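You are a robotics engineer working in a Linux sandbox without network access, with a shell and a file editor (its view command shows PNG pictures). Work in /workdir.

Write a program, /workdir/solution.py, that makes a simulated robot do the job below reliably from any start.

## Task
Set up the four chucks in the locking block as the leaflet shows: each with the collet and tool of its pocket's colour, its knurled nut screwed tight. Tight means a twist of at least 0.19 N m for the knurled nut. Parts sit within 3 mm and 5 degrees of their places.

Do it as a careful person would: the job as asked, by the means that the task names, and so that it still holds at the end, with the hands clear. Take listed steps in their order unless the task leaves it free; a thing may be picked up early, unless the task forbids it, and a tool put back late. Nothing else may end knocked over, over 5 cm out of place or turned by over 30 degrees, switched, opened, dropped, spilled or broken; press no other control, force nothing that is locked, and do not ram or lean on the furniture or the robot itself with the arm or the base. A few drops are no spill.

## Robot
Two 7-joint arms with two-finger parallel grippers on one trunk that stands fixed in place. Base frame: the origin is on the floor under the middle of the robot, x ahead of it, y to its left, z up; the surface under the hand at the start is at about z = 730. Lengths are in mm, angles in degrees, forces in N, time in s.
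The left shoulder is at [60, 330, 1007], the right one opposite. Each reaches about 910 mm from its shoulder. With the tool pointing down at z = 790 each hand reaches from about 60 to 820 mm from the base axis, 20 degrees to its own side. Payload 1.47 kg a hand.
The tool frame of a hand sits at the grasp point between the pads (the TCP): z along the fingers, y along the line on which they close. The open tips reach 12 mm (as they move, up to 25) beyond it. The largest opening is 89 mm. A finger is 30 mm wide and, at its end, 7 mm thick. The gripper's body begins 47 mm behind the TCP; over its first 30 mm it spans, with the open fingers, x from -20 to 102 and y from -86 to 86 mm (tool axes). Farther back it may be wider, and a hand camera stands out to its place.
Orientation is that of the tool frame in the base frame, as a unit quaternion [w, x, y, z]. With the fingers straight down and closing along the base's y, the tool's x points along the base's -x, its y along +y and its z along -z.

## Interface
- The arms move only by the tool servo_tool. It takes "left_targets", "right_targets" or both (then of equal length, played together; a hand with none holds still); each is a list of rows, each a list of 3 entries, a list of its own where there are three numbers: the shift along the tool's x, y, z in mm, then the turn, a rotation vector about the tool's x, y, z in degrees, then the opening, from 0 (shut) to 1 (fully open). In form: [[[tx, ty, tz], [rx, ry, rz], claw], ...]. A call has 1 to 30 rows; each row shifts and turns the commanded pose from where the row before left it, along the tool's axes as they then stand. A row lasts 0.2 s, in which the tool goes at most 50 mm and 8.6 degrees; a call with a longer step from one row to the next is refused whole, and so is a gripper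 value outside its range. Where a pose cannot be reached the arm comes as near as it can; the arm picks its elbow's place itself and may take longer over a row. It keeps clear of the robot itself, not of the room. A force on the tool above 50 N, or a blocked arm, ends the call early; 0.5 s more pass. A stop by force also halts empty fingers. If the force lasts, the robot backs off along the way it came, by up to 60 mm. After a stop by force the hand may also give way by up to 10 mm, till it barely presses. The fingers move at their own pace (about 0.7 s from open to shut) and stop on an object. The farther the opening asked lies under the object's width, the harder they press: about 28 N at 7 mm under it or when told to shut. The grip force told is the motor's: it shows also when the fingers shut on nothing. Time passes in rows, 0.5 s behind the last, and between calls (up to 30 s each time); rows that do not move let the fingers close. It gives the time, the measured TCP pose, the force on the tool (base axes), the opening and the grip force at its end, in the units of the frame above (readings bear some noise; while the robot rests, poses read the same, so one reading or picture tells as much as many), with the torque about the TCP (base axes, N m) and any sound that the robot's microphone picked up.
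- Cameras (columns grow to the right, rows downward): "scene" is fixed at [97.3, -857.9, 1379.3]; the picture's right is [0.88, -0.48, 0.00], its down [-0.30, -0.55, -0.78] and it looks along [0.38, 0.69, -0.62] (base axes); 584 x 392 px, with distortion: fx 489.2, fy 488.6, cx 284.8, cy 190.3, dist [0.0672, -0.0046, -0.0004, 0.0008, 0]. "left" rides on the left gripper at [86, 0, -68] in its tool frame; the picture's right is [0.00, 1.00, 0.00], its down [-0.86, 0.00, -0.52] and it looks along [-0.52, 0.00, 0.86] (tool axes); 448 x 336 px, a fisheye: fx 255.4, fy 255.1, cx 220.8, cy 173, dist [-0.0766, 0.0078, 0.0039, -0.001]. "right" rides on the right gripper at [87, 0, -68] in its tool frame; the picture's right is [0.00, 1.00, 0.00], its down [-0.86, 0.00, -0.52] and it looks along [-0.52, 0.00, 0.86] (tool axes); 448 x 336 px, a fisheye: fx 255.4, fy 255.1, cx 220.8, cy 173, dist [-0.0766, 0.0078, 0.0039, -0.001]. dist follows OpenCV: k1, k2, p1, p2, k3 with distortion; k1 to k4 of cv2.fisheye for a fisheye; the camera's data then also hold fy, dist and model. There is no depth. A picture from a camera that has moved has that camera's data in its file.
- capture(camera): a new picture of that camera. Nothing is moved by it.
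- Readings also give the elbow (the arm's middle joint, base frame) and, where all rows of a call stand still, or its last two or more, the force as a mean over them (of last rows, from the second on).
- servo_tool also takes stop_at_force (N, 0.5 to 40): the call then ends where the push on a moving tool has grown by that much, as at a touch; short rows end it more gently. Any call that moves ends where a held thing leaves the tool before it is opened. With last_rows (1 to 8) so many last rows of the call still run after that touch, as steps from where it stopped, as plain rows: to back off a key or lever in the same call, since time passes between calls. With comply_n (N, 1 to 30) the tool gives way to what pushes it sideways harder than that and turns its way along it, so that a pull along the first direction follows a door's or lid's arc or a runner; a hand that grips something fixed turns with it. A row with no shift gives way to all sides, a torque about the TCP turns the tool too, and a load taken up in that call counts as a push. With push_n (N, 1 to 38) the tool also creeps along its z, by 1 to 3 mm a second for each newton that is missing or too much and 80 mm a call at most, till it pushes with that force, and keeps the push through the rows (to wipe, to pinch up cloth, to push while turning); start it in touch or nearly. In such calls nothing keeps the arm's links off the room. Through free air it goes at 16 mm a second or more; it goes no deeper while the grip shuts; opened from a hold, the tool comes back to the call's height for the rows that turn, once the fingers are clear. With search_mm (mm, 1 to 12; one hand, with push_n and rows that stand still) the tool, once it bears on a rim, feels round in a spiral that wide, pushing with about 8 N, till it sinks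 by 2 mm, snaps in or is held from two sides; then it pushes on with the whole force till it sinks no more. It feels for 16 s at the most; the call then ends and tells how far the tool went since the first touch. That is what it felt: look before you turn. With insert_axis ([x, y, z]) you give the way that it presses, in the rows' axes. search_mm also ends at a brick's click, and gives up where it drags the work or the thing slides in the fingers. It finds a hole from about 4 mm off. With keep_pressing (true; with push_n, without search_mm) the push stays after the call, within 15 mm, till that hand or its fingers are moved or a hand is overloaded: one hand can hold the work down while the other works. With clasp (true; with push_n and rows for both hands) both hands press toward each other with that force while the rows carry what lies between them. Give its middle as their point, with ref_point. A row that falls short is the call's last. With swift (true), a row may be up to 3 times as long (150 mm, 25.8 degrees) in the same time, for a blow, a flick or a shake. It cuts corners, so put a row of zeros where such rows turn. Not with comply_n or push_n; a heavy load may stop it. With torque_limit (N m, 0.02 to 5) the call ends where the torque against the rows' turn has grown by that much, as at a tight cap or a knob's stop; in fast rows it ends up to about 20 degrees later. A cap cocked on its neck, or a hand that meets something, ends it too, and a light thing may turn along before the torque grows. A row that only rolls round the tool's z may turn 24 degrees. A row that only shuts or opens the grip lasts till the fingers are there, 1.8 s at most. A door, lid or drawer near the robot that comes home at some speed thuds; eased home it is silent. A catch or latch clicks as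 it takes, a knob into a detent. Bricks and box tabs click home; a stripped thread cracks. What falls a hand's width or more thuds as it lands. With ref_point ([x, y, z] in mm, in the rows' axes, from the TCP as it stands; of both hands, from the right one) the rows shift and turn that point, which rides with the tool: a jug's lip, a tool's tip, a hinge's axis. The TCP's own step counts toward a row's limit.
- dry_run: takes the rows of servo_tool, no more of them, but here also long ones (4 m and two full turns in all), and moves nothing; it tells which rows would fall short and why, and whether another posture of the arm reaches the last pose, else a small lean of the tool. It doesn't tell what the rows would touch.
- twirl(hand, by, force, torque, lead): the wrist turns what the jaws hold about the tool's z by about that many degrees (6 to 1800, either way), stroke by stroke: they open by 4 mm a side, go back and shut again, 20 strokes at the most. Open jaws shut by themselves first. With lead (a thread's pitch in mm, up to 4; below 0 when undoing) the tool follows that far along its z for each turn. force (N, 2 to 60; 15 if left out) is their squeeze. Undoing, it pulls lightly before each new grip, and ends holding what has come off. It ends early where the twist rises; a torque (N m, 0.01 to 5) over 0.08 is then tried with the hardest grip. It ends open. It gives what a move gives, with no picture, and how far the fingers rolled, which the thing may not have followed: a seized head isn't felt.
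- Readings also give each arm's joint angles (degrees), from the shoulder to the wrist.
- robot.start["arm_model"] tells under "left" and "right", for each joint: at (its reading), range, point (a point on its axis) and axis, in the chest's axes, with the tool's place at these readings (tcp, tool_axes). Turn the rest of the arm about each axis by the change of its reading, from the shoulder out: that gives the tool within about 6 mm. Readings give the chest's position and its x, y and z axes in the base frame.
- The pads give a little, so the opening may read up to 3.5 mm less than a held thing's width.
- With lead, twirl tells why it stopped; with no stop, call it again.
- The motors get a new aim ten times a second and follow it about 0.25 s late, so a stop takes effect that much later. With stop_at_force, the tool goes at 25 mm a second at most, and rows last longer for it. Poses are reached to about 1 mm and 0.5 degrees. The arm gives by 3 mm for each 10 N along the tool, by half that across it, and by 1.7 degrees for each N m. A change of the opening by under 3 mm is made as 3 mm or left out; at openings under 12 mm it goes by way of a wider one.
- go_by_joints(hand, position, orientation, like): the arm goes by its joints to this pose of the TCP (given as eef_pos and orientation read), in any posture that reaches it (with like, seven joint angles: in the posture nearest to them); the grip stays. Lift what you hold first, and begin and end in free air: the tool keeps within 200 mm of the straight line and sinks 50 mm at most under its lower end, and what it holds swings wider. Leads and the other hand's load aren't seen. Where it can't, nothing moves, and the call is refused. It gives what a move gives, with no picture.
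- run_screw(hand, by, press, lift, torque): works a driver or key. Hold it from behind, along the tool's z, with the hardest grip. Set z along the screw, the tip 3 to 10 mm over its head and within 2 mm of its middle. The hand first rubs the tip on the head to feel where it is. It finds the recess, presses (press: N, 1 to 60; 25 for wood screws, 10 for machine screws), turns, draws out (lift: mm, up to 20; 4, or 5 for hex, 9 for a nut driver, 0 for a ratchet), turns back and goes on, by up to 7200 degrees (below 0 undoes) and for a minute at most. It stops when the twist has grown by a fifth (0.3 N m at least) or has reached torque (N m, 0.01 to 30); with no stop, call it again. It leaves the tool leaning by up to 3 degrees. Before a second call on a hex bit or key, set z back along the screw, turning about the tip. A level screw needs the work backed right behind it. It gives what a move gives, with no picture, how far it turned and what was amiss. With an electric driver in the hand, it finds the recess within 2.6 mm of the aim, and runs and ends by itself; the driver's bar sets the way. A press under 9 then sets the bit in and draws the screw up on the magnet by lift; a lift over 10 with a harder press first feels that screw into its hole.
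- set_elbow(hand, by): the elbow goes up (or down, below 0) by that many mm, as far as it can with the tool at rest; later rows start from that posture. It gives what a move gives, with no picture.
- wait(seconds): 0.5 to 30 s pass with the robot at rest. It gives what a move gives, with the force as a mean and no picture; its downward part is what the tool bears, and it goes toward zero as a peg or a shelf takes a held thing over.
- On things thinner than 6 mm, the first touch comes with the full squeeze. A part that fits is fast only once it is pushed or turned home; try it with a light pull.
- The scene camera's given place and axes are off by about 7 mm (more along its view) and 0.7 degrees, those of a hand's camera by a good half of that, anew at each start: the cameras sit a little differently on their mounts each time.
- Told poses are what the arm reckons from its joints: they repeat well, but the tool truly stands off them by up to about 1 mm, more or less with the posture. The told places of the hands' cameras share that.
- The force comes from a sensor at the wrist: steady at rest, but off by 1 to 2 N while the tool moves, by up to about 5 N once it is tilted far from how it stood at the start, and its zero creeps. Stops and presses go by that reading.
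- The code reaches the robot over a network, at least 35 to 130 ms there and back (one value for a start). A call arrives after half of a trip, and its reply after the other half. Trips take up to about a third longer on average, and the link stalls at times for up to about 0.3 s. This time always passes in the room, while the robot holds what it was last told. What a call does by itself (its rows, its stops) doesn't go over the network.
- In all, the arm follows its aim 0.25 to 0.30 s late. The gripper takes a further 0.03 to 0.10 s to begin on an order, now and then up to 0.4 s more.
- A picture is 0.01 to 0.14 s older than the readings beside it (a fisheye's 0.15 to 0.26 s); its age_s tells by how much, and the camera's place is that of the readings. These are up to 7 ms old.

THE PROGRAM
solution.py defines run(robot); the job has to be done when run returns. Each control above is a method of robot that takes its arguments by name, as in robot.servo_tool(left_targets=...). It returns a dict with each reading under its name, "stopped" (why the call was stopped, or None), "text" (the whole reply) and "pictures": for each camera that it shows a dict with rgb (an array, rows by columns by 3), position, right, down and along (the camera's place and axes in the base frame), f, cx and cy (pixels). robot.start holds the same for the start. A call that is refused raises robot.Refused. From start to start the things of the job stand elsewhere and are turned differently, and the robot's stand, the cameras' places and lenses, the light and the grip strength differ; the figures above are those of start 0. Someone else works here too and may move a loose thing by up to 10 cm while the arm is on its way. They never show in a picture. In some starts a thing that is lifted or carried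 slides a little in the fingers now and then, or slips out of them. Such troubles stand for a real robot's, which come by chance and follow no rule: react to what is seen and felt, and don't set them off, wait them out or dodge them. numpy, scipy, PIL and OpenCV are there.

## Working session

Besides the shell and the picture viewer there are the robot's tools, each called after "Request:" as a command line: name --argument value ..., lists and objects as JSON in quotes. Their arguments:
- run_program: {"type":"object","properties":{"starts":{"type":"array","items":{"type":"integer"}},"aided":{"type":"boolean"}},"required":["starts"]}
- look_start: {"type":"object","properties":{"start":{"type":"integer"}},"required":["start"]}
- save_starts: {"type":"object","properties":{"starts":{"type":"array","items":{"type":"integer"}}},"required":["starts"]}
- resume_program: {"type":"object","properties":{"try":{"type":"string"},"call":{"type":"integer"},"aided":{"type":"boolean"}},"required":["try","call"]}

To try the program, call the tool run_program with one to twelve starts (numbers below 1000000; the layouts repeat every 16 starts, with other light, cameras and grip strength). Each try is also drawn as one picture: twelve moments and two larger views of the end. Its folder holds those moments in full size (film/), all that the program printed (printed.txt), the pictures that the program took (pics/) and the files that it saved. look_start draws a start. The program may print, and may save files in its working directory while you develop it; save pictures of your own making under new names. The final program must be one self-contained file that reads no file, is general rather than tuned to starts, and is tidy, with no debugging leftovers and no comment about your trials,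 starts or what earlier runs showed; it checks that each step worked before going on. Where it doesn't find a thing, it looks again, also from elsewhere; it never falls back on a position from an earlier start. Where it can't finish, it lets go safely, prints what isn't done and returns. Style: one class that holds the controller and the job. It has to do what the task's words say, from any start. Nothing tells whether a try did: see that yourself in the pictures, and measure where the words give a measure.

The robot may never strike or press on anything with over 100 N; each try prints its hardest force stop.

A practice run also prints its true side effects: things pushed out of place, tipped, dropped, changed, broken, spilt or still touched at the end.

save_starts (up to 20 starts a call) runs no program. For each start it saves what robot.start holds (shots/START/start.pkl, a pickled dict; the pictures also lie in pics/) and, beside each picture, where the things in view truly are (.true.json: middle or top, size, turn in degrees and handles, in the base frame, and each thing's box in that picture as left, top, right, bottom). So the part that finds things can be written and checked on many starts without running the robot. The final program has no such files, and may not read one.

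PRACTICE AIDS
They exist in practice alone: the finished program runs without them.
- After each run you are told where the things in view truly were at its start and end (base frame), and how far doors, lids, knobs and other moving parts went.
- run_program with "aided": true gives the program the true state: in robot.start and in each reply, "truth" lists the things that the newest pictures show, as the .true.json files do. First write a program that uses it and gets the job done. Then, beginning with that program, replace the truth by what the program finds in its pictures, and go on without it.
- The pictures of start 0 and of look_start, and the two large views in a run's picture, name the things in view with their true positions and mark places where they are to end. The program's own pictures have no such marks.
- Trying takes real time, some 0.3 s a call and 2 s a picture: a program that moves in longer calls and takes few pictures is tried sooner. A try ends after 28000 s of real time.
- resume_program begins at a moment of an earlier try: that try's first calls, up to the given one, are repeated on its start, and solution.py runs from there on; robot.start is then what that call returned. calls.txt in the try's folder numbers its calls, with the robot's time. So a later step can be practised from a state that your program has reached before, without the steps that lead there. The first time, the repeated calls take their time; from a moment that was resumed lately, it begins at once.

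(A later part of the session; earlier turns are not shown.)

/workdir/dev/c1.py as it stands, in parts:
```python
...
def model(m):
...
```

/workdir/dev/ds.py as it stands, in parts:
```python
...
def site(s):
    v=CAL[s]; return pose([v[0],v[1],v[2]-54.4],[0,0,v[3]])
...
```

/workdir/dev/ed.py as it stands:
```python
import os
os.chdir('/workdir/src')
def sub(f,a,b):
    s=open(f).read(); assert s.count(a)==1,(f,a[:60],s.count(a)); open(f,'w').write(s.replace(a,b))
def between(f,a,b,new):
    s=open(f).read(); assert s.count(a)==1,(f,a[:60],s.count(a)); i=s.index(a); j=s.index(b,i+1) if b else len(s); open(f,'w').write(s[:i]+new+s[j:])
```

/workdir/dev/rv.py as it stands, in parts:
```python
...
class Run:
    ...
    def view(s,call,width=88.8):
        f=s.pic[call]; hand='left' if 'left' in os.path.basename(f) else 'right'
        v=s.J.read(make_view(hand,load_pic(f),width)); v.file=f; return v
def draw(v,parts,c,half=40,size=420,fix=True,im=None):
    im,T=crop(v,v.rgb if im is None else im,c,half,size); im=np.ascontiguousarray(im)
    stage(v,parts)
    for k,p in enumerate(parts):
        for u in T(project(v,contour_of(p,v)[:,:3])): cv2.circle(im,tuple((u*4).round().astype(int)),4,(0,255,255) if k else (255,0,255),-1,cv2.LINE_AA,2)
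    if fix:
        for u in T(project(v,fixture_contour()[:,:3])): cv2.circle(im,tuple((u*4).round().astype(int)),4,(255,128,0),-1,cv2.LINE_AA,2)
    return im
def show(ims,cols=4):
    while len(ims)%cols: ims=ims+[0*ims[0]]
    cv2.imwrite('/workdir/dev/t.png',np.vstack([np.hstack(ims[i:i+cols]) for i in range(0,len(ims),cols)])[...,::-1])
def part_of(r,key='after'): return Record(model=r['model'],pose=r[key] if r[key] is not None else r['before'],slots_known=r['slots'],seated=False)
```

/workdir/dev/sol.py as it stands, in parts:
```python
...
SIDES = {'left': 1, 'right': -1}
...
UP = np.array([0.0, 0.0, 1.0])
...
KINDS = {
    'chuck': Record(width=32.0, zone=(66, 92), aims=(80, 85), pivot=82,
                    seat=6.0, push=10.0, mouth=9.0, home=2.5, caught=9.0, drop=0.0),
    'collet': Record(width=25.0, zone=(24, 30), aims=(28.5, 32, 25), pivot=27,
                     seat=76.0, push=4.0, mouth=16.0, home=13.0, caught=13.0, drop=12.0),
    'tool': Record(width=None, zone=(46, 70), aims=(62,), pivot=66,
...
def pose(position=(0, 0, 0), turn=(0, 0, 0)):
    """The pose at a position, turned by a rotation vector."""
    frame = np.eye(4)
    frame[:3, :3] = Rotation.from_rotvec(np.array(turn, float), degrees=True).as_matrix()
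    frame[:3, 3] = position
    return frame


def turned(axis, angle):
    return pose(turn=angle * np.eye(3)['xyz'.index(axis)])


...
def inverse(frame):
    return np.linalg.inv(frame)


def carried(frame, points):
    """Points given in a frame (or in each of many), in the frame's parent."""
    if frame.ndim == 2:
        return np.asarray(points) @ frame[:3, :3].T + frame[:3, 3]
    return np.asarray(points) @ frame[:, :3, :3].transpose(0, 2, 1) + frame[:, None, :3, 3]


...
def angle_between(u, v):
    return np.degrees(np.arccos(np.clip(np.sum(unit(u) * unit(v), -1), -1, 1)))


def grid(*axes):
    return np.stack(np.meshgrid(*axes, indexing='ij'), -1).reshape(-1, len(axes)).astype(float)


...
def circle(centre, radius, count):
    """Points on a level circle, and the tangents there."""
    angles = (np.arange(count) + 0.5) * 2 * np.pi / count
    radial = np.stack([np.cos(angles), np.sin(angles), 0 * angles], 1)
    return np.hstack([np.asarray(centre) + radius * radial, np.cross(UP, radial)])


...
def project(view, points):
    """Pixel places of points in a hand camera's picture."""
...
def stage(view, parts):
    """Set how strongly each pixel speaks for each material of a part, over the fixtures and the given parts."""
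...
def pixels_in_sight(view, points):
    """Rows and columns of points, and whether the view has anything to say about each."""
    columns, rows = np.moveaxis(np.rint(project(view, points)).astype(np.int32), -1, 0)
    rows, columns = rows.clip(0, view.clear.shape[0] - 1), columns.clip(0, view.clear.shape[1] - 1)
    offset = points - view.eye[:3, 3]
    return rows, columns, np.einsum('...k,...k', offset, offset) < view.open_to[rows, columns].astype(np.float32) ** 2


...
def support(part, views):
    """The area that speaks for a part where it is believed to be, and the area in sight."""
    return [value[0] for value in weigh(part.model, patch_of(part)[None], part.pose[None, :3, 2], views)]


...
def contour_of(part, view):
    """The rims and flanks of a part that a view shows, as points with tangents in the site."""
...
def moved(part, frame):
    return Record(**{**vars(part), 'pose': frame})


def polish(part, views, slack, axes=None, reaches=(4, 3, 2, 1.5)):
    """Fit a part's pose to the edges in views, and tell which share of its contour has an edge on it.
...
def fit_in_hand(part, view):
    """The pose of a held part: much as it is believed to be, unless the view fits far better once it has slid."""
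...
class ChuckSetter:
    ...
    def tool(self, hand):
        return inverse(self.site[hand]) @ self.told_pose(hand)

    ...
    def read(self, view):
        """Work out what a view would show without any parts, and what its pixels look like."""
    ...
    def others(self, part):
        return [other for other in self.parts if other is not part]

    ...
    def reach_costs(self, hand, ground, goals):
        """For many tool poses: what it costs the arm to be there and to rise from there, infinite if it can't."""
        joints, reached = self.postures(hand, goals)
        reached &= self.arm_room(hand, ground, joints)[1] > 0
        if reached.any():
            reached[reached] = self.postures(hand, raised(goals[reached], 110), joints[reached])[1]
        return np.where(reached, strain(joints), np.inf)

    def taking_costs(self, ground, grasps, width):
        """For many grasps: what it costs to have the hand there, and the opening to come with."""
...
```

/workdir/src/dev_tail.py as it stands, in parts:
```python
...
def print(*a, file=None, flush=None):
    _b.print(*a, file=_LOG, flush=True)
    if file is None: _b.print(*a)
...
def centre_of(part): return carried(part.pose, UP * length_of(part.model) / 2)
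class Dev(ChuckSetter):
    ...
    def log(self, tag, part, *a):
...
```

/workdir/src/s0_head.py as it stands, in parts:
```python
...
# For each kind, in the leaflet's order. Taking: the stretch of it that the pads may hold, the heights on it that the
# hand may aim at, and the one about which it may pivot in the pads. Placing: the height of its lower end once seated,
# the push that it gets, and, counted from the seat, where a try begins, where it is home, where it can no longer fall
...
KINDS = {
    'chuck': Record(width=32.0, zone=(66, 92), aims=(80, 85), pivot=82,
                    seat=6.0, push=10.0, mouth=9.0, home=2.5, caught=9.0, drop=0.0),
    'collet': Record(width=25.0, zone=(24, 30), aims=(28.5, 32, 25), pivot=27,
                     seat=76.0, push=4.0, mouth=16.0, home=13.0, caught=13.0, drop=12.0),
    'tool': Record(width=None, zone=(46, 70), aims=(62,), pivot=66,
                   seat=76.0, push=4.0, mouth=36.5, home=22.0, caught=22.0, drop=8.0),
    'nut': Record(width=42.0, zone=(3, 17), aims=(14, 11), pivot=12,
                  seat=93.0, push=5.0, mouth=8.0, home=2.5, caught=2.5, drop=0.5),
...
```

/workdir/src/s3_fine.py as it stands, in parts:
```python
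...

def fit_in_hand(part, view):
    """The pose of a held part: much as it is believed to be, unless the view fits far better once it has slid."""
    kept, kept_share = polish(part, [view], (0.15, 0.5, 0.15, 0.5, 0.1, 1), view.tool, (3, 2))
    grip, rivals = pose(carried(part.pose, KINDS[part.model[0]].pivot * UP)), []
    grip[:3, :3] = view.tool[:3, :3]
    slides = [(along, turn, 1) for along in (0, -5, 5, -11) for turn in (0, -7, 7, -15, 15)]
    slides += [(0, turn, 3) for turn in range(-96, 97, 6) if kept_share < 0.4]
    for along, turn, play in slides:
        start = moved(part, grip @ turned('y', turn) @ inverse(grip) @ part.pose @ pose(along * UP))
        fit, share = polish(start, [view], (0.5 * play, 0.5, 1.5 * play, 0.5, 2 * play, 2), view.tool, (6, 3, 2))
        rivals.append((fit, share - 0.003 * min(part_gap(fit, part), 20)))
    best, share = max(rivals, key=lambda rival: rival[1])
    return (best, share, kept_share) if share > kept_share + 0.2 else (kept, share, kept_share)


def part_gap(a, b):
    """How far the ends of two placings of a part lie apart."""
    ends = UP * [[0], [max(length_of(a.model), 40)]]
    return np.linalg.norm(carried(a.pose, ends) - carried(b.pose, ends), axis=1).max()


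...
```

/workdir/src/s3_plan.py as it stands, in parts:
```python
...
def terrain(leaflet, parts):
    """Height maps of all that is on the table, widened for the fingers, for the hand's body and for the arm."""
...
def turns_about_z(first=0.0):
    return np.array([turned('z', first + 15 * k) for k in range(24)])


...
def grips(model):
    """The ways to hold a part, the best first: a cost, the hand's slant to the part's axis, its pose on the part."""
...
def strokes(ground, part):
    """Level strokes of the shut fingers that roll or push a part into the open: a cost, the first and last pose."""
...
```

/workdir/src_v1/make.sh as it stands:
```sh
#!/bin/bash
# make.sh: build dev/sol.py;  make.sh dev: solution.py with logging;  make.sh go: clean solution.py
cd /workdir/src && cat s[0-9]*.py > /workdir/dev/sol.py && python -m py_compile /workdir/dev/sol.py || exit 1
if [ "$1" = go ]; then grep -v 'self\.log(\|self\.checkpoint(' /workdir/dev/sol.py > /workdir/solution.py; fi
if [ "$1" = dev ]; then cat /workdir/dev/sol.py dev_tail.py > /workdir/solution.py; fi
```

```bash
cd /workdir; grep -n "SLIP" runs/022_*/log.txt; grep -v swept runs/022_start6/log.txt | grep -A75 "checkpoint tool" | cut -c1-170
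```

```text
runs/022_start4/log.txt:53:SLIP chuck [  -0.3 -112.8  171. ]
runs/022_start4/log.txt:81:SLIP chuck [ 66.3 247.5 132.1]
runs/022_start4/log.txt:208:SLIP collet [-96.7 188.2 144.3]
runs/022_start4/log.txt:242:SLIP collet [-94.3  14.7 150.5]
runs/022_start4/log.txt:372:SLIP tool [  57.  -293.2  166.5]
runs/022_start4/log.txt:421:SLIP tool [  24.2 -109.4  175. ]
runs/022_start4/log.txt:508:SLIP nut [ -82.7 -101.1  204.6]
runs/022_start4/log.txt:527:SLIP nut [ -3.1 -67.7 199.4]
runs/022_start5/log.txt:86:SLIP chuck [-29.1  86.6 132.9]
runs/022_start5/log.txt:327:SLIP collet [-52.4  53.  144.5]
runs/022_start5/log.txt:380:SLIP tool [  33.9 -188.7  177. ]
runs/022_start5/log.txt:416:SLIP tool [  30.8 -150.9  176.3]
runs/022_start6/log.txt:145:SLIP collet [-27.7 -84.4 146.3]
runs/022_start6/log.txt:259:SLIP tool [  51.2 -265.1  181.5]
runs/022_start6/log.txt:313:SLIP nut [  -0.  -112.4  196.1]
runs/022_start6/log.txt:332:SLIP nut [  13.8 -263.   195.3]
runs/022_start9/log.txt:56:SLIP chuck [ 50.1  49.9 170.3]
runs/022_start9/log.txt:150:SLIP chuck [ -1.5 -37.8 137.7]
runs/022_start9/log.txt:315:SLIP collet [-27.1 111.2 147.7]
runs/022_start9/log.txt:433:SLIP tool [  34.8 -197.6  174.7]
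runs/022_start9/log.txt:589:SLIP nut [-44.6  -1.7 222.5]
runs/022_start9/log.txt:688:SLIP nut [-156.5 -113.3  215.9]
== checkpoint tool call 448 cpu 141
== checkpoint 0448 call 448 cpu 141
#459 t690 seen yellow tool: [  40. -355.   47.] err [ 0.8 -0.5  0.2] tilt 0.0/0 0.76 163 205
#459 t690 plan yellow tool: at [  40.1 -355.4   47.1] tilt 0 right cost 10 slant 0 open 28 -> [ 0.  37.5 76. ] True
#465 t697 track yellow tool: mv [-0.   0.1  0. ] rot [-0. -0. -0.] err [ 0.7 -0.6  0.2] tilt 0.0/0 0.76 187 234
#468 t702 track yellow tool: mv [ 0.1 -0.  -0. ] rot [-0. -0. -0.] err [ 0.8 -0.6  0.2] tilt 0.0/0 0.74 251 323
#469 t703 shut yellow tool: w 7.6 g 28
#472 t706 hold yellow tool: mv [-0.2  0.3 -0.6] rot [-0.1 -1.3 -0. ] err [ 2.1 -0.4  0.7] tilt 1.2/0 0.86 0.63
#476 t711 hold yellow tool: mv [-0. -0. -0.] rot [-0. -0. -0.] err [ 2.  -0.1  0.6] tilt 0.0/1 0.89 0.88
#476 t711 shift yellow tool: [ 0.5 -0.5  0. ]
#484 t724 down yellow tool: (0, 0, 0) True 0.8
#488 t728 check yellow tool: mv [ 0.1 -0.3  1.4] rot [-0.5  0.7 -0. ] err [ 0.4 -0.7 -1.3] tilt 0.8/0 0.68 138 222
== checkpoint 0488 call 488 cpu 145
#497 t738 seen blue tool: [  40. -205.   41.] err [ 0.6 -0.3  0.1] tilt 0.0/0 0.69 191 309
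#497 t738 plan blue tool: at [  39.9 -205.2   40.9] tilt 0 right cost 4 slant 0 open 32 -> [   0.  -112.5   76. ] True
#501 t744 track blue tool: mv [ 0.2  0.1 -0. ] rot [-0. -0. -0.] err [ 0.9 -0.4  0.1] tilt 0.0/0 0.54 197 327
#504 t748 track blue tool: mv [0.1 0.1 0. ] rot [ 0. -0. -0.] err [ 1.  -0.4  0.1] tilt 0.0/0 0.50 223 401
#505 t749 shut blue tool: w 11.9 g 28
#508 t752 hold blue tool: mv [-2.4  0.1  1.6] rot [-0. -1. -0.] err [-0.1 -0.4 -1.8] tilt 1.0/0 0.74 0.35
#513 t758 hold blue tool: mv [-0.   0.1 -0. ] rot [0. 0. 0.] err [ 0.1  0.1 -1.6] tilt 0.2/1 0.78 0.78
#513 t758 shift blue tool: [ 1.  -0.1  0. ]
#517 t764 down blue tool: (0, 0, 0) True 32.1
#519 t765 hold blue tool: mv [-0.  0. -0.] rot [0. 0. 0.] err [ 0.2 -0.4 -1.7] tilt 0.1/1 0.80 0.80
#524 t776 down blue tool: (-1.5, 0, 0) True -1.8
#528 t779 check blue tool: mv [0.1 0.1 1.3] rot [0.2 0.4 0. ] err [ 0.9 -0.7 -1.1] tilt 0.4/0 0.41 126 264
== checkpoint 0528 call 528 cpu 151
#537 t791 seen red tool: [  40. -305.   46.] err [ 0.7 -0.6  0.2] tilt 0.0/0 0.71 81 142
#537 t791 plan red tool: at [  40.  -305.5   46. ] tilt 0 right cost 8 slant 0 open 26 -> [  0.  112.5  76. ] True
#541 t797 track red tool: mv [ 0.  -0.1 -0. ] rot [-0.  0. -0.] err [ 0.7 -0.5  0.2] tilt 0.0/0 0.64 124 161
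#544 t801 track red tool: mv [ 0.3  0.2 -0. ] rot [-0.  0. -0.] err [ 1.  -0.7  0.2] tilt 0.0/0 0.65 150 226
#545 t803 shut red tool: w 6.1 g 28
#548 t805 hold red tool: mv [-0.   0.2 -0. ] rot [-0.1 -0.   0. ] err [ 2.2  0.7 -0.2] tilt 0.2/0 0.79 0.64
SLIP tool [  51.2 -265.1  181.5]
   #551 heard thud
Trouble: simulated slip
#565 t827 found red tool: [ 110. -253.    2.] err [-0.1 -0.4 -0.6] tilt 87.3/90 0.49 461 500
== checkpoint 0565 call 565 cpu 158
#571 t837 seen green tool: [  40. -255.   39.] err [ 0.9 -0.2  0.1] tilt 0.0/0 0.74 80 174
#571 t837 plan green tool: at [  40.1 -255.1   39. ] tilt 0 right cost 4 slant 0 open 30 -> [  0.  -37.5  76. ] True
#575 t842 track green tool: mv [-0.2  0.4  0. ] rot [ 0. -0. -0.] err [ 0.7 -0.7  0.1] tilt 0.0/0 0.68 121 223
#579 t847 track green tool: mv [-0.4 -0.2  0. ] rot [ 0. -0. -0.] err [ 0.3 -0.4  0.1] tilt 0.0/0 0.63 201 294
#580 t849 shut green tool: w 10.1 g 28
#583 t851 hold green tool: mv [-0.2  0.  -0.9] rot [ 0.  -0.8  0. ] err [1.8 0.1 0.5] tilt 0.7/0 0.65 0.44
#588 t859 hold green tool: mv [-0.   0.1 -0. ] rot [ 0. -0.  0.] err [1.4 0.7 0.2] tilt 0.3/1 0.64 0.62
#588 t859 shift green tool: [ 0.1 -0.8  0. ]
#592 t869 down green tool: (0, 0, 0) True 0.7
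#596 t873 check green tool: mv [-0.  -0.   1.1] rot [-0.4  0.1 -0. ] err [-0.  -0.4 -1. ] tilt 0.4/0 0.49 79 193
== checkpoint 0596 call 596 cpu 163
#611 t895 found red tool: [ 110. -253.    3.] err [-0.  -0.6 -0.3] tilt 88.2/90 0.47 489 529
#611 t895 plan red tool: at [ 110.2 -253.5    2.5] tilt 88 right cost 60 slant 90 open 15 -> [  0.  112.5  76. ] True
#616 t904 track red tool: mv [-0.8  0.1 -0.1] rot [ 0.  -0.2 -0. ] err [-0.8 -0.7 -0.2] tilt 88.4/90 0.49 337 353
#620 t908 track red tool: mv [-0.3 -0.2 -0.2] rot [ 0.  -0.3 -0.4] err [-1.2 -0.6 -0.1] tilt 88.7/90 0.46 129 235
#622 t911 shut red tool: w 5.8 g 27
#625 t915 hold red tool: mv [11.   0.3 18.9] rot [ 0.6 56.9 -1.3] err [ 10.5   0.7 -17.5] tilt 31.8/90 0.71 0.29
#630 t922 hold red tool: mv [-5.6  0.   0.8] rot [-0.  -5.4 -0.3] err [ 12.7   8.1 -13.8] tilt 5.1/68 0.91 0.15
#635 t927 hold red tool: mv [-0.  -0.1 -0. ] rot [ 0.  -0.   0.1] err [ 14.3   8.5 -12. ] tilt 0.2/63 0.93 0.91
#635 t927 shift red tool: [ 0. -0.  0.]
#642 t940 down red tool: (0, 0, 0) False -2.0
#646 t943 check red tool: mv [-0.1  0.   0.2] rot [ 0.2 -0.2  0.1] err [ 98.  -28.6 118.9] tilt 0.3/90 0.38 -12.25 12
== checkpoint nut call 646 cpu 172
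== checkpoint 0646 call 646 cpu 172
#655 t956 seen nut: [-125. -192.   11.] err [ 0.7 -0.3  0.3] tilt 0.0/0 0.76 860 1328
#655 t956 plan nut: at [-125.1 -192.3   11.2] tilt 0 right cost 3 slant 0 open 62 -> [   0.  -112.5   93. ] True
#659 t963 track nut: mv [0.1 0.  0.1] rot [ 0. -0. -0.] err [ 0.8 -0.3  0.3] tilt 0.0/0 0.54 1020 1394
#662 t967 track nut: mv [-0.3  0.2  0. ] rot [ 0. -0. -0.] err [ 0.5 -0.5  0.3] tilt 0.0/0 0.54 1345 1446
#663 t969 shut nut: w 41.0 g 28
#666 t971 hold nut: mv [-0.2  0.4 -0.2] rot [ 0. -0. -0.] err [1.  0.1 0.8] tilt 0.0/0 0.42 0.34
SLIP nut [  -0.  -112.4  196.1]
   #669 heard thud
Trouble: simulated slip
#686 t1003 found nut: [   0. -113.  104.] err [ 1.3 -0.   0.3] tilt 0.0/0 0.61 814 1288
== checkpoint 0686 call 686 cpu 182
#692 t1014 seen nut: [ -17. -377.   11.] err [ 1.  -0.6  0.4] tilt 0.0/0 0.80 891 1314
#692 t1014 plan nut: at [ -16.7 -376.5   11.3] tilt 0 right cost 3 slant 0 open 62 -> [  0.  -37.5  93. ] True
#696 t1019 track nut: mv [-0.5  0.2  0. ] rot [ 0. -0. -0.] err [ 0.5 -0.6  0.4] tilt 0.0/0 0.50 1124 1394
#699 t1023 track nut: mv [ 0.1 -0.1  0. ] rot [-0. -0. -0.] err [ 0.6 -0.5  0.3] tilt 0.0/0 0.51 1352 1446
```

```bash
cd /workdir/dev; grep -v swept ../runs/022_start4/log.txt | sed -n '/^#283 /,/^#345/p' | cut -c1-170 | head -20;  grep -B8 -A6 "#135 STOP" ../runs/022_start4/log.txt | cut -c1-200; cat > s4.py <<'E'
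from rv import *
ims=[]
for run,calls in (('022_start4',(295,301,312)),('022_start6',(625,630,646))):
    R=Run(run)
    for r in R.rec:
        if r['pic'][0] in calls and r['tag'] in('hold','check'):
            v=R.view(r['pic'][0],r['width']); p=part_of(r); stage(v,[])
            im=cv2.resize(v.rgb,None,fx=1.15,fy=1.15)
            for q,c in ((part_of(r,'before'),(0,255,255)),(p,(255,0,255))):
                for u in project(v,contour_of(q,v)[:,:3])*1.15: cv2.circle(im,tuple((u*4).round().astype(int)),3,c,-1,cv2.LINE_AA,2)
            ims.append(im)
show(ims,3)
E
OMP_NUM_THREADS=1 python s4.py
```

```text
#283 t449 found chuck: [175. 387.  10.] err [ 0.1 -0.3 -0.1] tilt 79.7/80 spin -71.0 0.66 1889 2673
#283 t449 plan chuck: at [175.4 387.2  10.2] tilt 80 left cost 40 slant 75 open 52 -> [  0.  112.5  11. ] False
#287 t464 track chuck: mv [-0.4 -0.1  0.1] rot [-0.7 -0.1  0. ] err [-0.4 -0.2 -0.1] tilt 79.8/80 spin -68.2 0.64 1021 1929
#291 t469 track chuck: mv [-0.1  0.2 -0. ] rot [-0.   0.1  0.1] err [-0.4 -0.4 -0.1] tilt 79.7/80 spin -68.1 0.65 707 1620
#292 t470 shut chuck: w 32.0 g 28
#295 t473 hold chuck: mv [-0.1  0.3 -0.3] rot [-0.3  0.   0.3] err [-16.9  -2.9  20.3] tilt 79.8/25 spin -36.6 0.29 0.12
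#301 t483 hold chuck: mv [ 0.2 -0.1  0.7] rot [-8.1 -0.   2.2] err [ 17.5  12.  -10.6] tilt 0.1/54 spin -12.3 0.27 0.08
#301 t483 shift chuck: [-0.1 -0.1  0. ]
#310 t500 down chuck: (0, 0, 0) True 4.7
#312 t501 hold chuck: mv [ 21.6  -0.2 -34.2] rot [ -0.6 -89.7  -0.2] err [46.6 39.7 24.1] tilt 90.4/66 spin -67.8 0.55 0.17
   #313 STOP servo_tool: stopped in row 9 (left hand): the arm was blocked (forearm on something outside); the commanded pose is now the measured one
Trouble: a move ended early: stopped in row 9 (left hand): the arm was blocked (forearm on something outside); the commanded pose is now the measured one
Trouble: the hand cannot place the chuck as it holds it
   #316 STOP servo_tool: stopped in row 5 (left hand): the arm was blocked (hand on something outside); the commanded pose is now the measured one
Trouble: a move ended early: stopped in row 5 (left hand): the arm was blocked (hand on something outside); the commanded pose is now the measured one
   #317 STOP servo_tool: stopped in row 6 (left hand): the arm was blocked (hand on something outside); the commanded pose is now the measured one
   #318 heard thud
#333 t539 found chuck: [ -61. -133.   22.] err [ 0.9 -0.3  1.1] tilt 73.9/74 spin 79.5 0.63 1691 1963
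== checkpoint 0333 call 333 cpu 132
#345 t558 found chuck: [ -60. -133.   22.] err [ 1.1 -0.3  0.3] tilt 73.3/74 spin 79.3 0.57 2227 2548
#120 t230 swept left [-0.3, 0.0, -0.2] [1.4, 0.0, -1.3, 0.1, 0.0, -0.1, 0.1] [-12.2, 6.3, 0.0, 125.2, -0.0, 48.5, -0.5]
#123 t232 track chuck: mv [-0.2 -0.1  0. ] rot [-0.   0.   0.5] err [-0.4 -0.3  0. ] tilt 0.0/0 spin 0.1 0.63 944 1729
#126 t236 track chuck: mv [-0.1  0.3 -0. ] rot [ 0.   0.  -0.4] err [-0.4 -0.6  0.1] tilt 0.0/0 spin 0.5 0.62 711 2027
#127 t238 shut chuck: w 30.7 g 28
#130 t240 hold chuck: mv [0.8 0.  0.2] rot [ 0.  -0.  -0.2] err [-0.5 -0.9 -0. ] tilt 0.3/0 spin 0.8 0.55 0.36
#132 t245 swept left [-0.3, -0.1, -0.4] [0.2, 0.0, -0.3, -0.0, 0.5, 0.2, -0.7] [6.9, 7.7, -1.0, 115.3, 0.3, 56.9, -3.5]
SLIP chuck [ 66.3 247.5 132.1]
Trouble: simulated slip
   #135 STOP go_by_joints: stopped (left hand): the force on the tool passed its limit at 50 N (the readings are from after the stop); the commanded pose is now the measured one
Trouble: a move ended early: stopped (left hand): the force on the tool passed its limit at 50 N (the readings are from after the stop); the commanded pose is now the measured one
#137 t252 swept left [-0.3, 0.6, -0.1] [0.9, 0.0, -1.0, -0.0, -0.8, 0.0, 0.7] [-10.1, -15.0, 0.0, 146.4, -0.1, 18.6, 0.2]
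#140 t255 swept left [0.1, 0.9, -0.3] [-0.0, -0.1, -0.1, 0.0, 0.4, -0.1, -0.6] [18.9, -10.9, 0.0, 142.6, -0.1, 18.4, 0.2]
#143 t259 swept left [0.5, 0.2, 0.4] [-0.6, 0.0, 0.6, -0.0, 1.1, -0.1, -0.8] [31.8, -52.2, 0.0, 170.3, -0.1, 31.9, 0.2]
#146 t263 swept left [-0.2, -0.1, -0.1] [-0.2, 0.0, 0.1, -0.1, 0.2, 0.1, -0.4] [27.8, 5.7, 0.0, 118.1, -0.0, 51.3, 0.1]
#149 t266 swept left [-0.3, 0.6, -0.2] [0.2, 0.1, -0.3, -0.1, -0.0, 0.1, 0.0] [23.3, -8.4, 0.0, 138.7, 2.0, 34.8, 74.1]
```

View /workdir/dev/t.png

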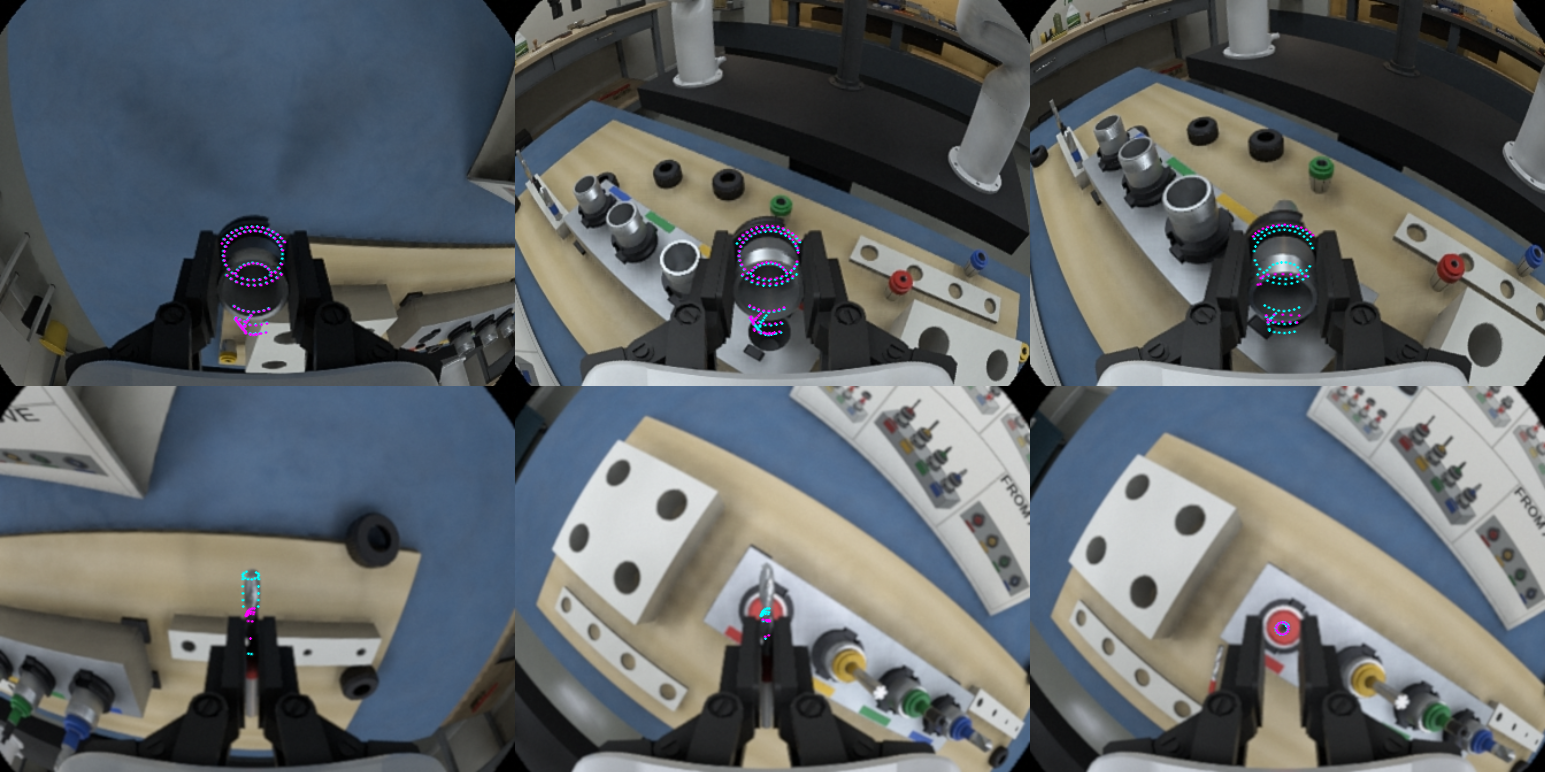

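```bash
cd /workdir/dev; rm -f slots.pkl; cat > h1.py <<'E'
# dataset of in-hand views: index only
from rv import *
import glob,os
D=[]; rnd=np.random.default_rng(0)
for d in sorted(glob.glob('/workdir/runs/018_*')+glob.glob('/workdir/runs/02[0-9]*')):
    if not os.path.exists(d+'/rec.pkl') or not os.path.exists(d+'/ck_end.pkl'): continue
    R=Run(d); last=None
    for k,r in enumerate(R.rec):
        if r['tag']!='hold' or r['true'] is None or r['pic'][0] not in R.pic: last=r; continue
        S=R.J.site[r['pic'][1]]
        e=lambda key: np.linalg.norm(carried(S,centre_of(part_of(r,key)))-r['true']['centre'])
        first=last is None or last['tag']!='hold'; last=r
        odd=e('before')>3 or e('after')>3 or angle_between(r['before'][:3,2],UP)>10
        if not first and e('before')>6: continue
        if odd or rnd.random()<0.2: D.append((os.path.basename(d),k,bool(odd)))
print(len(D),sum(x[2] for x in D)); pickle.dump(D,open('holds.pkl','wb'))
E
cat > h2.py <<'E'
from rv import *
import time
def cases(sel=None):
    R=None
    for run,k,odd in pickle.load(open('holds.pkl','rb')):
        if R is None or not R.d.endswith(run): R=Run(run)
        r=R.rec[k]
        if sel and not sel(run,r,odd): continue
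        v=R.view(r['pic'][0],r['width']); stage(v,r['others'])
        yield run,r,odd,v,R.J.site[r['pic'][1]]
def error(p,r,S): return carried(S,centre_of(p))-r['true']['centre'], angle_between(p.pose[:3,2],UP)-r['true']['tilt']
if __name__=='__main__':
    h=int(sys.argv[1]); E=[]; t=time.time(); n=[0]
    def sel(*a): n[0]+=1; return n[0]%2==h
    for run,r,odd,v,S in cases(sel):
        fit,*sh=fit_in_hand(part_of(r,'before'),v)
        e,a=error(fit,r,S); e0,a0=error(part_of(r,'before'),r,S); E.append((np.linalg.norm(e),abs(a),np.linalg.norm(e0)))
        if np.linalg.norm(e)>2.6 or abs(a)>2.5 or np.linalg.norm(e0)>4: print('BAD' if np.linalg.norm(e)>3.5 or abs(a)>4 else 'ok ',run,r['pic'][0],r['model'],'before',e0.round(1),round(a0),'after',e.round(1),round(a,1),np.round(sh,2))
    print('mean',np.mean(E,0),'median',np.median(E,0),len(E),time.time()-t)
E
export OMP_NUM_THREADS=1; python h1.py;  python h2.py 0 > o0.txt & python h2.py 1 > o1.txt; wait; cat o0.txt o1.txt
```

```text
103 39
ok  018_start2 245 ('collet', 0) before [-3.2  0.4 -1.3] 0 after [-3.2  0.  -1.2] 0.2 [0.55 0.43]
ok  020_start11 458 ('tool', 1) before [ 2.8 -0.6  0.2] 0 after [ 2.6 -0.6  1.4] 1.4 [0.81 0.53]
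ok  020_start12 203 ('chuck', None) before [ 0.8 -0.6  4. ] 0 after [ 0.9 -0.6  1.1] 0.4 [0.72 0.24]
BAD 020_start7 348 ('collet', 0) before [-0.8 -1.3 -0.4] -1 after [-2.4 -2.1 -1.3] -12.8 [0.56 0.34]
BAD 020_start7 471 ('tool', 0) before [1.8 1.2 4.8] -1 after [1.8 1.1 4.8] -0.9 [0.65 0.71]
ok  020_start8 903 ('chuck', None) before [13.1 -5.2 20.6] 44 after [0.3 0.8 0.6] -0.3 [0.66 0.08]
ok  022_start4 359 ('chuck', None) before [ 2.1  7.1 13.9] 24 after [ 0.1 -0.4  0.2] 0.1 [0.5  0.09]
BAD 022_start6 625 ('tool', 0) before [ 0.1  0.4 -0.4] -1 after [ 10.5   0.7 -17.5] -58.2 [0.71 0.29]
ok  022_start6 844 ('nut', None) before [2.5 0.3 3.8] -2 after [ 0.9 -0.1  2.8] -2.9 [0.54 0.16]
ok  022_start9 170 ('chuck', None) before [ 1.4 -0.   4.8] 0 after [ 1.4 -0.2  0.4] 0.4 [0.66 0.15]
mean [1.83 1.89 2.49] median [1.28 0.3  1.48] 51 21.693710327148438
ok  018_start1 260 ('chuck', None) before [ 1.2 -7.6 17.9] 31 after [ 0.9 -2.  -0.4] 0.6 [0.59 0.07]
ok  018_start2 201 ('chuck', None) before [ -3.3 -10.8  16.7] 36 after [-0.8 -0.8  0.2] -0.3 [0.67 0.15]
ok  020_start11 238 ('chuck', None) before [-1.5 -9.6 21. ] 42 after [-0.4 -1.7 -0.1] 0.3 [0.56 0.06]
ok  020_start12 296 ('chuck', None) before [0.1 2.8 6.3] 8 after [ 0.2  1.  -0.1] 0.4 [0.58 0.26]
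BAD 020_start7 467 ('tool', 0) before [1.7 0.9 0.8] 0 after [2.2 0.6 4.6] 0.9 [0.71 0.43]
ok  020_start8 166 ('chuck', None) before [ 1.1 15.1 21.4] 45 after [-1.2  1.5  0.1] 0.3 [0.57 0.15]
BAD 022_start4 295 ('chuck', None) before [-16.8  -2.6  20. ] 55 after [-16.8  -2.7  20. ] 54.8 [0.29 0.12]
ok  022_start6 850 ('nut', None) before [ 2.9 -0.6  0.8] 3 after [ 2.9 -0.6  0.7] 3.0 [0.38 0.36]
BAD 022_start9 1038 ('tool', 0) before [ 1.5 -0.1 -0.3] 0 after [  1.4  -0.4 -10.9] 0.1 [0.73 0.51]
mean [2.01 1.54 3.68] median [1.24 0.35 1.61] 52 22.71234107017517
```

```bash
cd /workdir/dev; cat > h3.py <<'E'
from h2 import *
ims=[]
for run,r,odd,v,S in cases(lambda run,r,odd:(run,r['pic'][0]) in (('022_start4',295),('020_start7',348),('022_start9',1038),('022_start6',625))):
    part=part_of(r,'before'); view=v
    grip=pose(carried(part.pose, KINDS[part.model[0]].pivot * UP)); grip[:3, :3] = view.tool[:3, :3]
    out=[]
    slides = [(along, turn, 1) for along in (0, -5, 5, -11) for turn in (0, -7, 7, -15, 15)]+[(0, turn, 3) for turn in range(-96, 97, 6)]
    for along,turn,play in slides:
        start = moved(part, grip @ turned('y', turn) @ inverse(grip) @ part.pose @ pose(along * UP))
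        fit, share = polish(start, [view], (0.5 * play, 0.5, 1.5 * play, 0.5, 2 * play, 2), view.tool, (6, 3, 2))
        e,a=error(fit,r,S); out.append((np.linalg.norm(e),a,share,len(contour_of(fit,view)),*support(fit,[view]),along,turn,np.linalg.norm(error(start,r,S)[0]),fit))
    print(run,r['model'],'err ang share count score sight along turn starterr')
    A=np.array([o[:-1] for o in out]); print(A[np.argsort(A[:,0])[:3]]); print(A[np.argsort(-A[:,2])[:4]])
    for o in (out[A[:,0].argmin()],out[A[:,2].argmax()]): ims.append(draw(v,[o[-1]],carried(v.tool,(0,0,25)),45,380,False))
show(ims,4)
E
OMP_NUM_THREADS=1 python h3.py
```

```text
020_start7 ('collet', 0) err ang share count score sight along turn starterr
[[  1.25   4.68   0.34  82.   361.27 361.27   0.     7.     1.61]
 [  1.54  -1.43   0.44  82.   350.51 351.48   0.     0.     1.57]
 [  1.68  -2.93   0.44  83.   355.04 355.52   0.   -12.     3.13]]
[[  3.48 -12.79   0.57  51.   315.6  315.6    0.   -18.     4.12]
 [  3.57 -12.16   0.56  78.   315.6  315.6    0.    -6.     2.22]
 [  3.8  -11.65   0.55  78.   319.6  319.6    0.     0.     1.57]
 [  4.7   -8.98   0.48  81.   329.23 329.23   0.     6.     1.54]]
022_start4 ('chuck', None) err ang share count score sight along turn starterr
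[[   2.93   11.89    0.27  135.     85.19  752.76    0.     48.      4.16]
 [   5.09   11.84    0.27  140.    113.59  789.48    0.     42.      4.28]
 [   5.58    1.65    0.18  136.   -202.91  904.88    0.     54.      6.42]]
[[   7.58   19.25    0.35  131.    410.76  697.32    0.     36.      6.66]
 [  57.76  138.66    0.35   47.    296.24 1222.2     0.    -84.     61.21]
 [  63.34  147.87    0.35   43.    461.14 1027.01    0.    -96.     63.9 ]
 [  28.11   45.46    0.31  126.     72.92  706.73  -11.      7.     29.34]]
022_start6 ('tool', 0) err ang share count score sight along turn starterr
[[  0.75   7.07   0.38  22.    64.75 155.31   0.    -6.     1.72]
 [  0.87   7.29   0.27  22.    65.8  155.31   0.    -7.     2.07]
 [  0.92   0.46   0.43  23.    82.49 136.68   0.     0.     0.57]]
[[ 20.37 -58.18   0.77  29.     6.37  45.78   0.    60.    20.42]
 [ 23.86  74.83   0.7   20.   106.91 166.29   0.   -78.    24.91]
 [ 22.91  70.2    0.63  20.   106.06 174.57   0.   -72.    23.24]
 [ 21.49 -55.27   0.6   45.    10.15  36.4    0.    54.    18.58]]
022_start9 ('tool', 0) err ang share count score sight along turn starterr
[[  1.38   5.91   0.47  22.    39.11 113.04   0.    -7.     0.92]
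 [  1.42   1.16   0.6   29.    28.4  101.62   0.     0.     1.56]
 [  1.46   4.17   0.72  32.    19.2   98.66   0.     0.     1.56]]
[[  9.41  30.16   0.84   2.    -6.08  10.29   0.   -30.     8.81]
 [  8.67  27.35   0.76  22.   -10.18  17.64   0.   -24.     6.76]
 [ 10.95   0.12   0.76  38.   -18.79 102.09 -11.     0.    11.37]
 [  1.46   4.17   0.72  32.    19.2   98.66   0.     0.     1.56]]
```

View /workdir/dev/t.png

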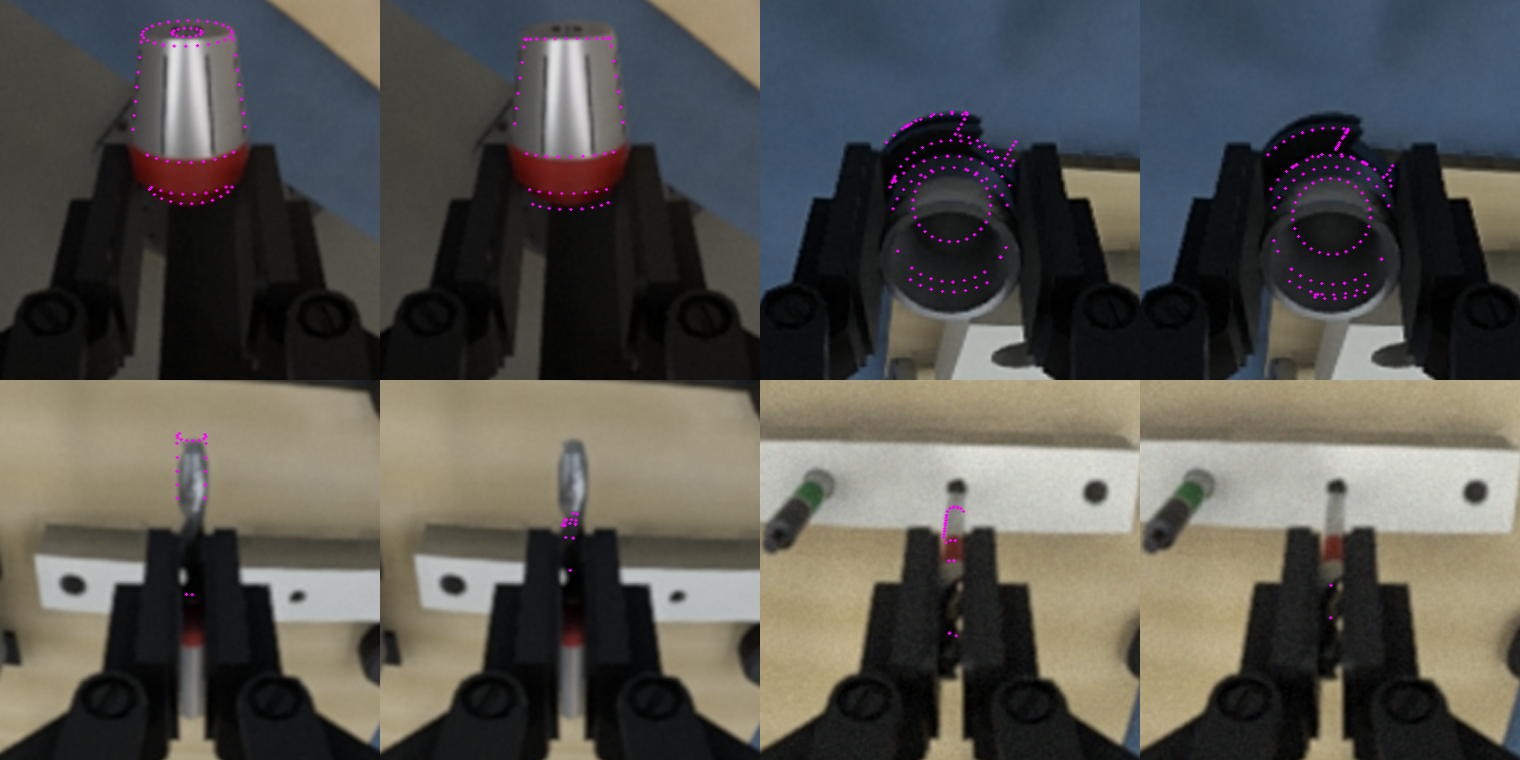

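```bash
cd /workdir/dev; cat > p.py <<'E'
from ed import *
between('s3_fine.py','def fit_in_hand(','def part_gap(','''def edge_maps(view):
    """For each of eight directions, how clearly an edge runs that way within two pixels of each pixel."""
    shade = np.log(view.smooth.mean(2, dtype=np.float32) / 256 + 12)
    down, right = np.gradient(shade)
    across = [np.abs(down * np.cos(angle) - right * np.sin(angle)) for angle in np.arange(8) * np.pi / 8]
    return np.stack([cv2.dilate(np.minimum(slope / 0.06, 1), None, iterations=2) for slope in across]) * view.clear


def slides(part, view, count=10):
    """The poses, turned and shifted between the pads, at which a held part's contour meets the most edges."""
    kind, edges, found = KINDS[part.model[0]], edge_maps(view), []
    grip = pose(carried(part.pose, kind.pivot * UP))
    grip[:3, :3] = view.tool[:3, :3]
    shifts = grid(np.arange(-9, 10, 1.5), [0], np.arange(-9, 16, 1.5)) @ grip[:3, :3].T
    for turn in range(-kind.swing, kind.swing + 1, 4):
        start = moved(part, grip @ turned('y', turn) @ inverse(grip) @ part.pose)
        contour = contour_of(start, view)
        dx, dy = (project(view, contour[:, :3] + 0.1 * contour[:, 3:]) - project(view, contour[:, :3])).T
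        rows, columns, _ = pixels_in_sight(view, contour[:, :3] + shifts[:, None])
        score = (edges[np.rint(np.arctan2(dy, dx) * 8 / np.pi).astype(int) % 8, rows, columns] - 0.4).sum(1)
        found += [(score[k], moved(part, pose(shifts[k]) @ start.pose)) for k in np.argsort(-score)[:6]]
    chosen = []
    for _, slid in sorted(found, key=lambda pair: -pair[0]):
        if len(chosen) < count and all(part_gap(slid, other) > 3 for other in chosen):
            chosen.append(slid)
    return chosen


def fit_in_hand(part, view):
    """The pose of a held part and how well it fits: as it is believed to be, unless the view shows that it has slid."""
    def rated(start, slack, reaches):
        fit, share = polish(start, [view], slack, view.tool, reaches)
        count, (score, sight) = len(contour_of(fit, view)), support(fit, [view])
        return share * count / (count + 15) + 0.25 * score / (sight + 20), share, fit

    kept = rated(part, (0.15, 0.5, 0.15, 0.5, 0.1, 1), (3, 2))
    rivals = [rated(start, (1, 0.5, 1.5, 0.5, 2, 2), (6, 3, 2)) for start in [part] + slides(part, view)]
    doubt = 0.002 if part.model[0] == 'chuck' else 0.012
    rivals = [(merit - 0.12 - doubt * min(part_gap(fit, part), 20), share, fit) for merit, share, fit in rivals]
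    _, share, fit = max([kept] + rivals, key=lambda rival: rival[0])
    return fit, share


''')
s=open('s0_head.py').read()
s=s.replace("pivot=82,","pivot=82, swing=96,").replace("pivot=27,","pivot=27, swing=24,").replace("pivot=66,","pivot=66, swing=16,").replace("pivot=12,","pivot=12, swing=24,")
s=s.replace("""# hand may aim at, and the one about which it may pivot in the pads. Placing:""","""# hand may aim at, and about which height and how far it may swing in the pads. Placing:""")
open('s0_head.py','w').write(s)
E
python p.py; ../src/make.sh; export OMP_NUM_THREADS=1; python h2.py 0 > o0.txt & python h2.py 1 > o1.txt; wait; cat o0.txt o1.txt
```

```text
ok  018_start2 245 ('collet', 0) before [-3.2  0.4 -1.3] 0 after [-3.2  0.  -1.2] 0.2 [0.43]
ok  020_start12 203 ('chuck', None) before [ 0.8 -0.6  4. ] 0 after [ 1.1 -0.9  1.8] 0.1 [0.74]
BAD 020_start7 471 ('tool', 0) before [1.8 1.2 4.8] -1 after [1.8 1.1 4.8] -0.9 [0.71]
ok  020_start8 903 ('chuck', None) before [13.1 -5.2 20.6] 44 after [0.1 0.8 0.7] -0.1 [0.72]
ok  022_start4 359 ('chuck', None) before [ 2.1  7.1 13.9] 24 after [ 0.2 -0.3 -0.3] 0.1 [0.55]
ok  022_start6 844 ('nut', None) before [2.5 0.3 3.8] -2 after [ 0.8 -0.1  3. ] -2.8 [0.54]
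ok  022_start9 170 ('chuck', None) before [ 1.4 -0.   4.8] 0 after [ 1.8 -0.1  1.3] 0.4 [0.65]
mean [1.39 0.52 2.49] median [1.24 0.28 1.48] 51 23.4966037273407
BAD 018_start1 260 ('chuck', None) before [ 1.2 -7.6 17.9] 31 after [ 1. -3. -2.] 1.3 [0.62]
ok  018_start2 201 ('chuck', None) before [ -3.3 -10.8  16.7] 36 after [-0.7 -0.6  0.3] -0.1 [0.73]
ok  020_start11 238 ('chuck', None) before [-1.5 -9.6 21. ] 42 after [-0.4 -2.1 -0.9] 0.5 [0.59]
ok  020_start12 296 ('chuck', None) before [0.1 2.8 6.3] 8 after [ 0.1  1.  -0.3] 0.6 [0.62]
ok  020_start8 166 ('chuck', None) before [ 1.1 15.1 21.4] 45 after [-1.5  0.5  0.4] 0.7 [0.62]
BAD 020_start8 865 ('chuck', None) before [-1.3 -2.9 -1.2] -1 after [-1.1 -2.6 -4. ] 0.2 [0.62]
BAD 022_start4 295 ('chuck', None) before [-16.8  -2.6  20. ] 55 after [-5.1 -1.4 -5.9] -1.6 [0.49]
BAD 022_start5 771 ('tool', 3) before [-0.2 -1.   0.2] -1 after [-0.2 -2.1 -2. ] 8.8 [0.72]
ok  022_start6 850 ('nut', None) before [ 2.9 -0.6  0.8] 3 after [ 2.9 -0.6  0.7] 3.0 [0.36]
mean [1.58 0.67 3.68] median [1.29 0.35 1.61] 52 26.73132014274597
```

```bash
cd /workdir/dev; cat > n4.py <<'E'
from rv import *
ims=[]
for run in ('022_start5','022_start9'):
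    R=Run(run,'collet'); J=R.J; J.failures=[]
    p=[p for p in J.parts if p.model[0]=='chuck' and not p.seated][0]
    print(run,centre_of(p),p.pose[:3,2],J.site['left'][:3,3],J.leaflet[:3,3],J.leaflet[:3,1])
    g=terrain(J.leaflet,J.others(p)); print('strokes',len(list(strokes(g,p))))
    turns=turns_about_z(np.degrees(np.arctan2(p.pose[2,1],p.pose[2,0])))
    for base,slant,frame in grips(p.model):
        gr=p.pose@turns@frame; t,o=J.taking_costs(g,gr,32.0)
        if np.isfinite(t).any(): print(round(base),slant,np.flatnonzero(np.isfinite(t)),[np.isfinite(J.reach_costs(h,g,gr)+t).sum() for h in SIDES],end=';')
    print()
    r=[r for r in R.rec if r['model'][0]=='chuck' and r['tag']=='found'][-1]; caps=sorted(R.pic); k=caps.index(r['pic'][0])
    ims+=[cv2.resize(R.view(c).rgb,None,fx=1.15,fy=1.15) for c in caps[k-2:k+1]]
show(ims,3)
E
OMP_NUM_THREADS=1 python n4.py
```

```text
022_start5 [-80.18 175.27  20.6 ] [0.9  0.35 0.27] [639.78  79.54 742.64] [196.  48. -12.] [-0.04  1.    0.  ]
strokes 0

022_start9 [149.96 108.79  12.01] [ 0.87 -0.49 -0.04] [640.08 -70.55 742.74] [196.  48. -12.] [-0.04  1.    0.  ]
strokes 83
```

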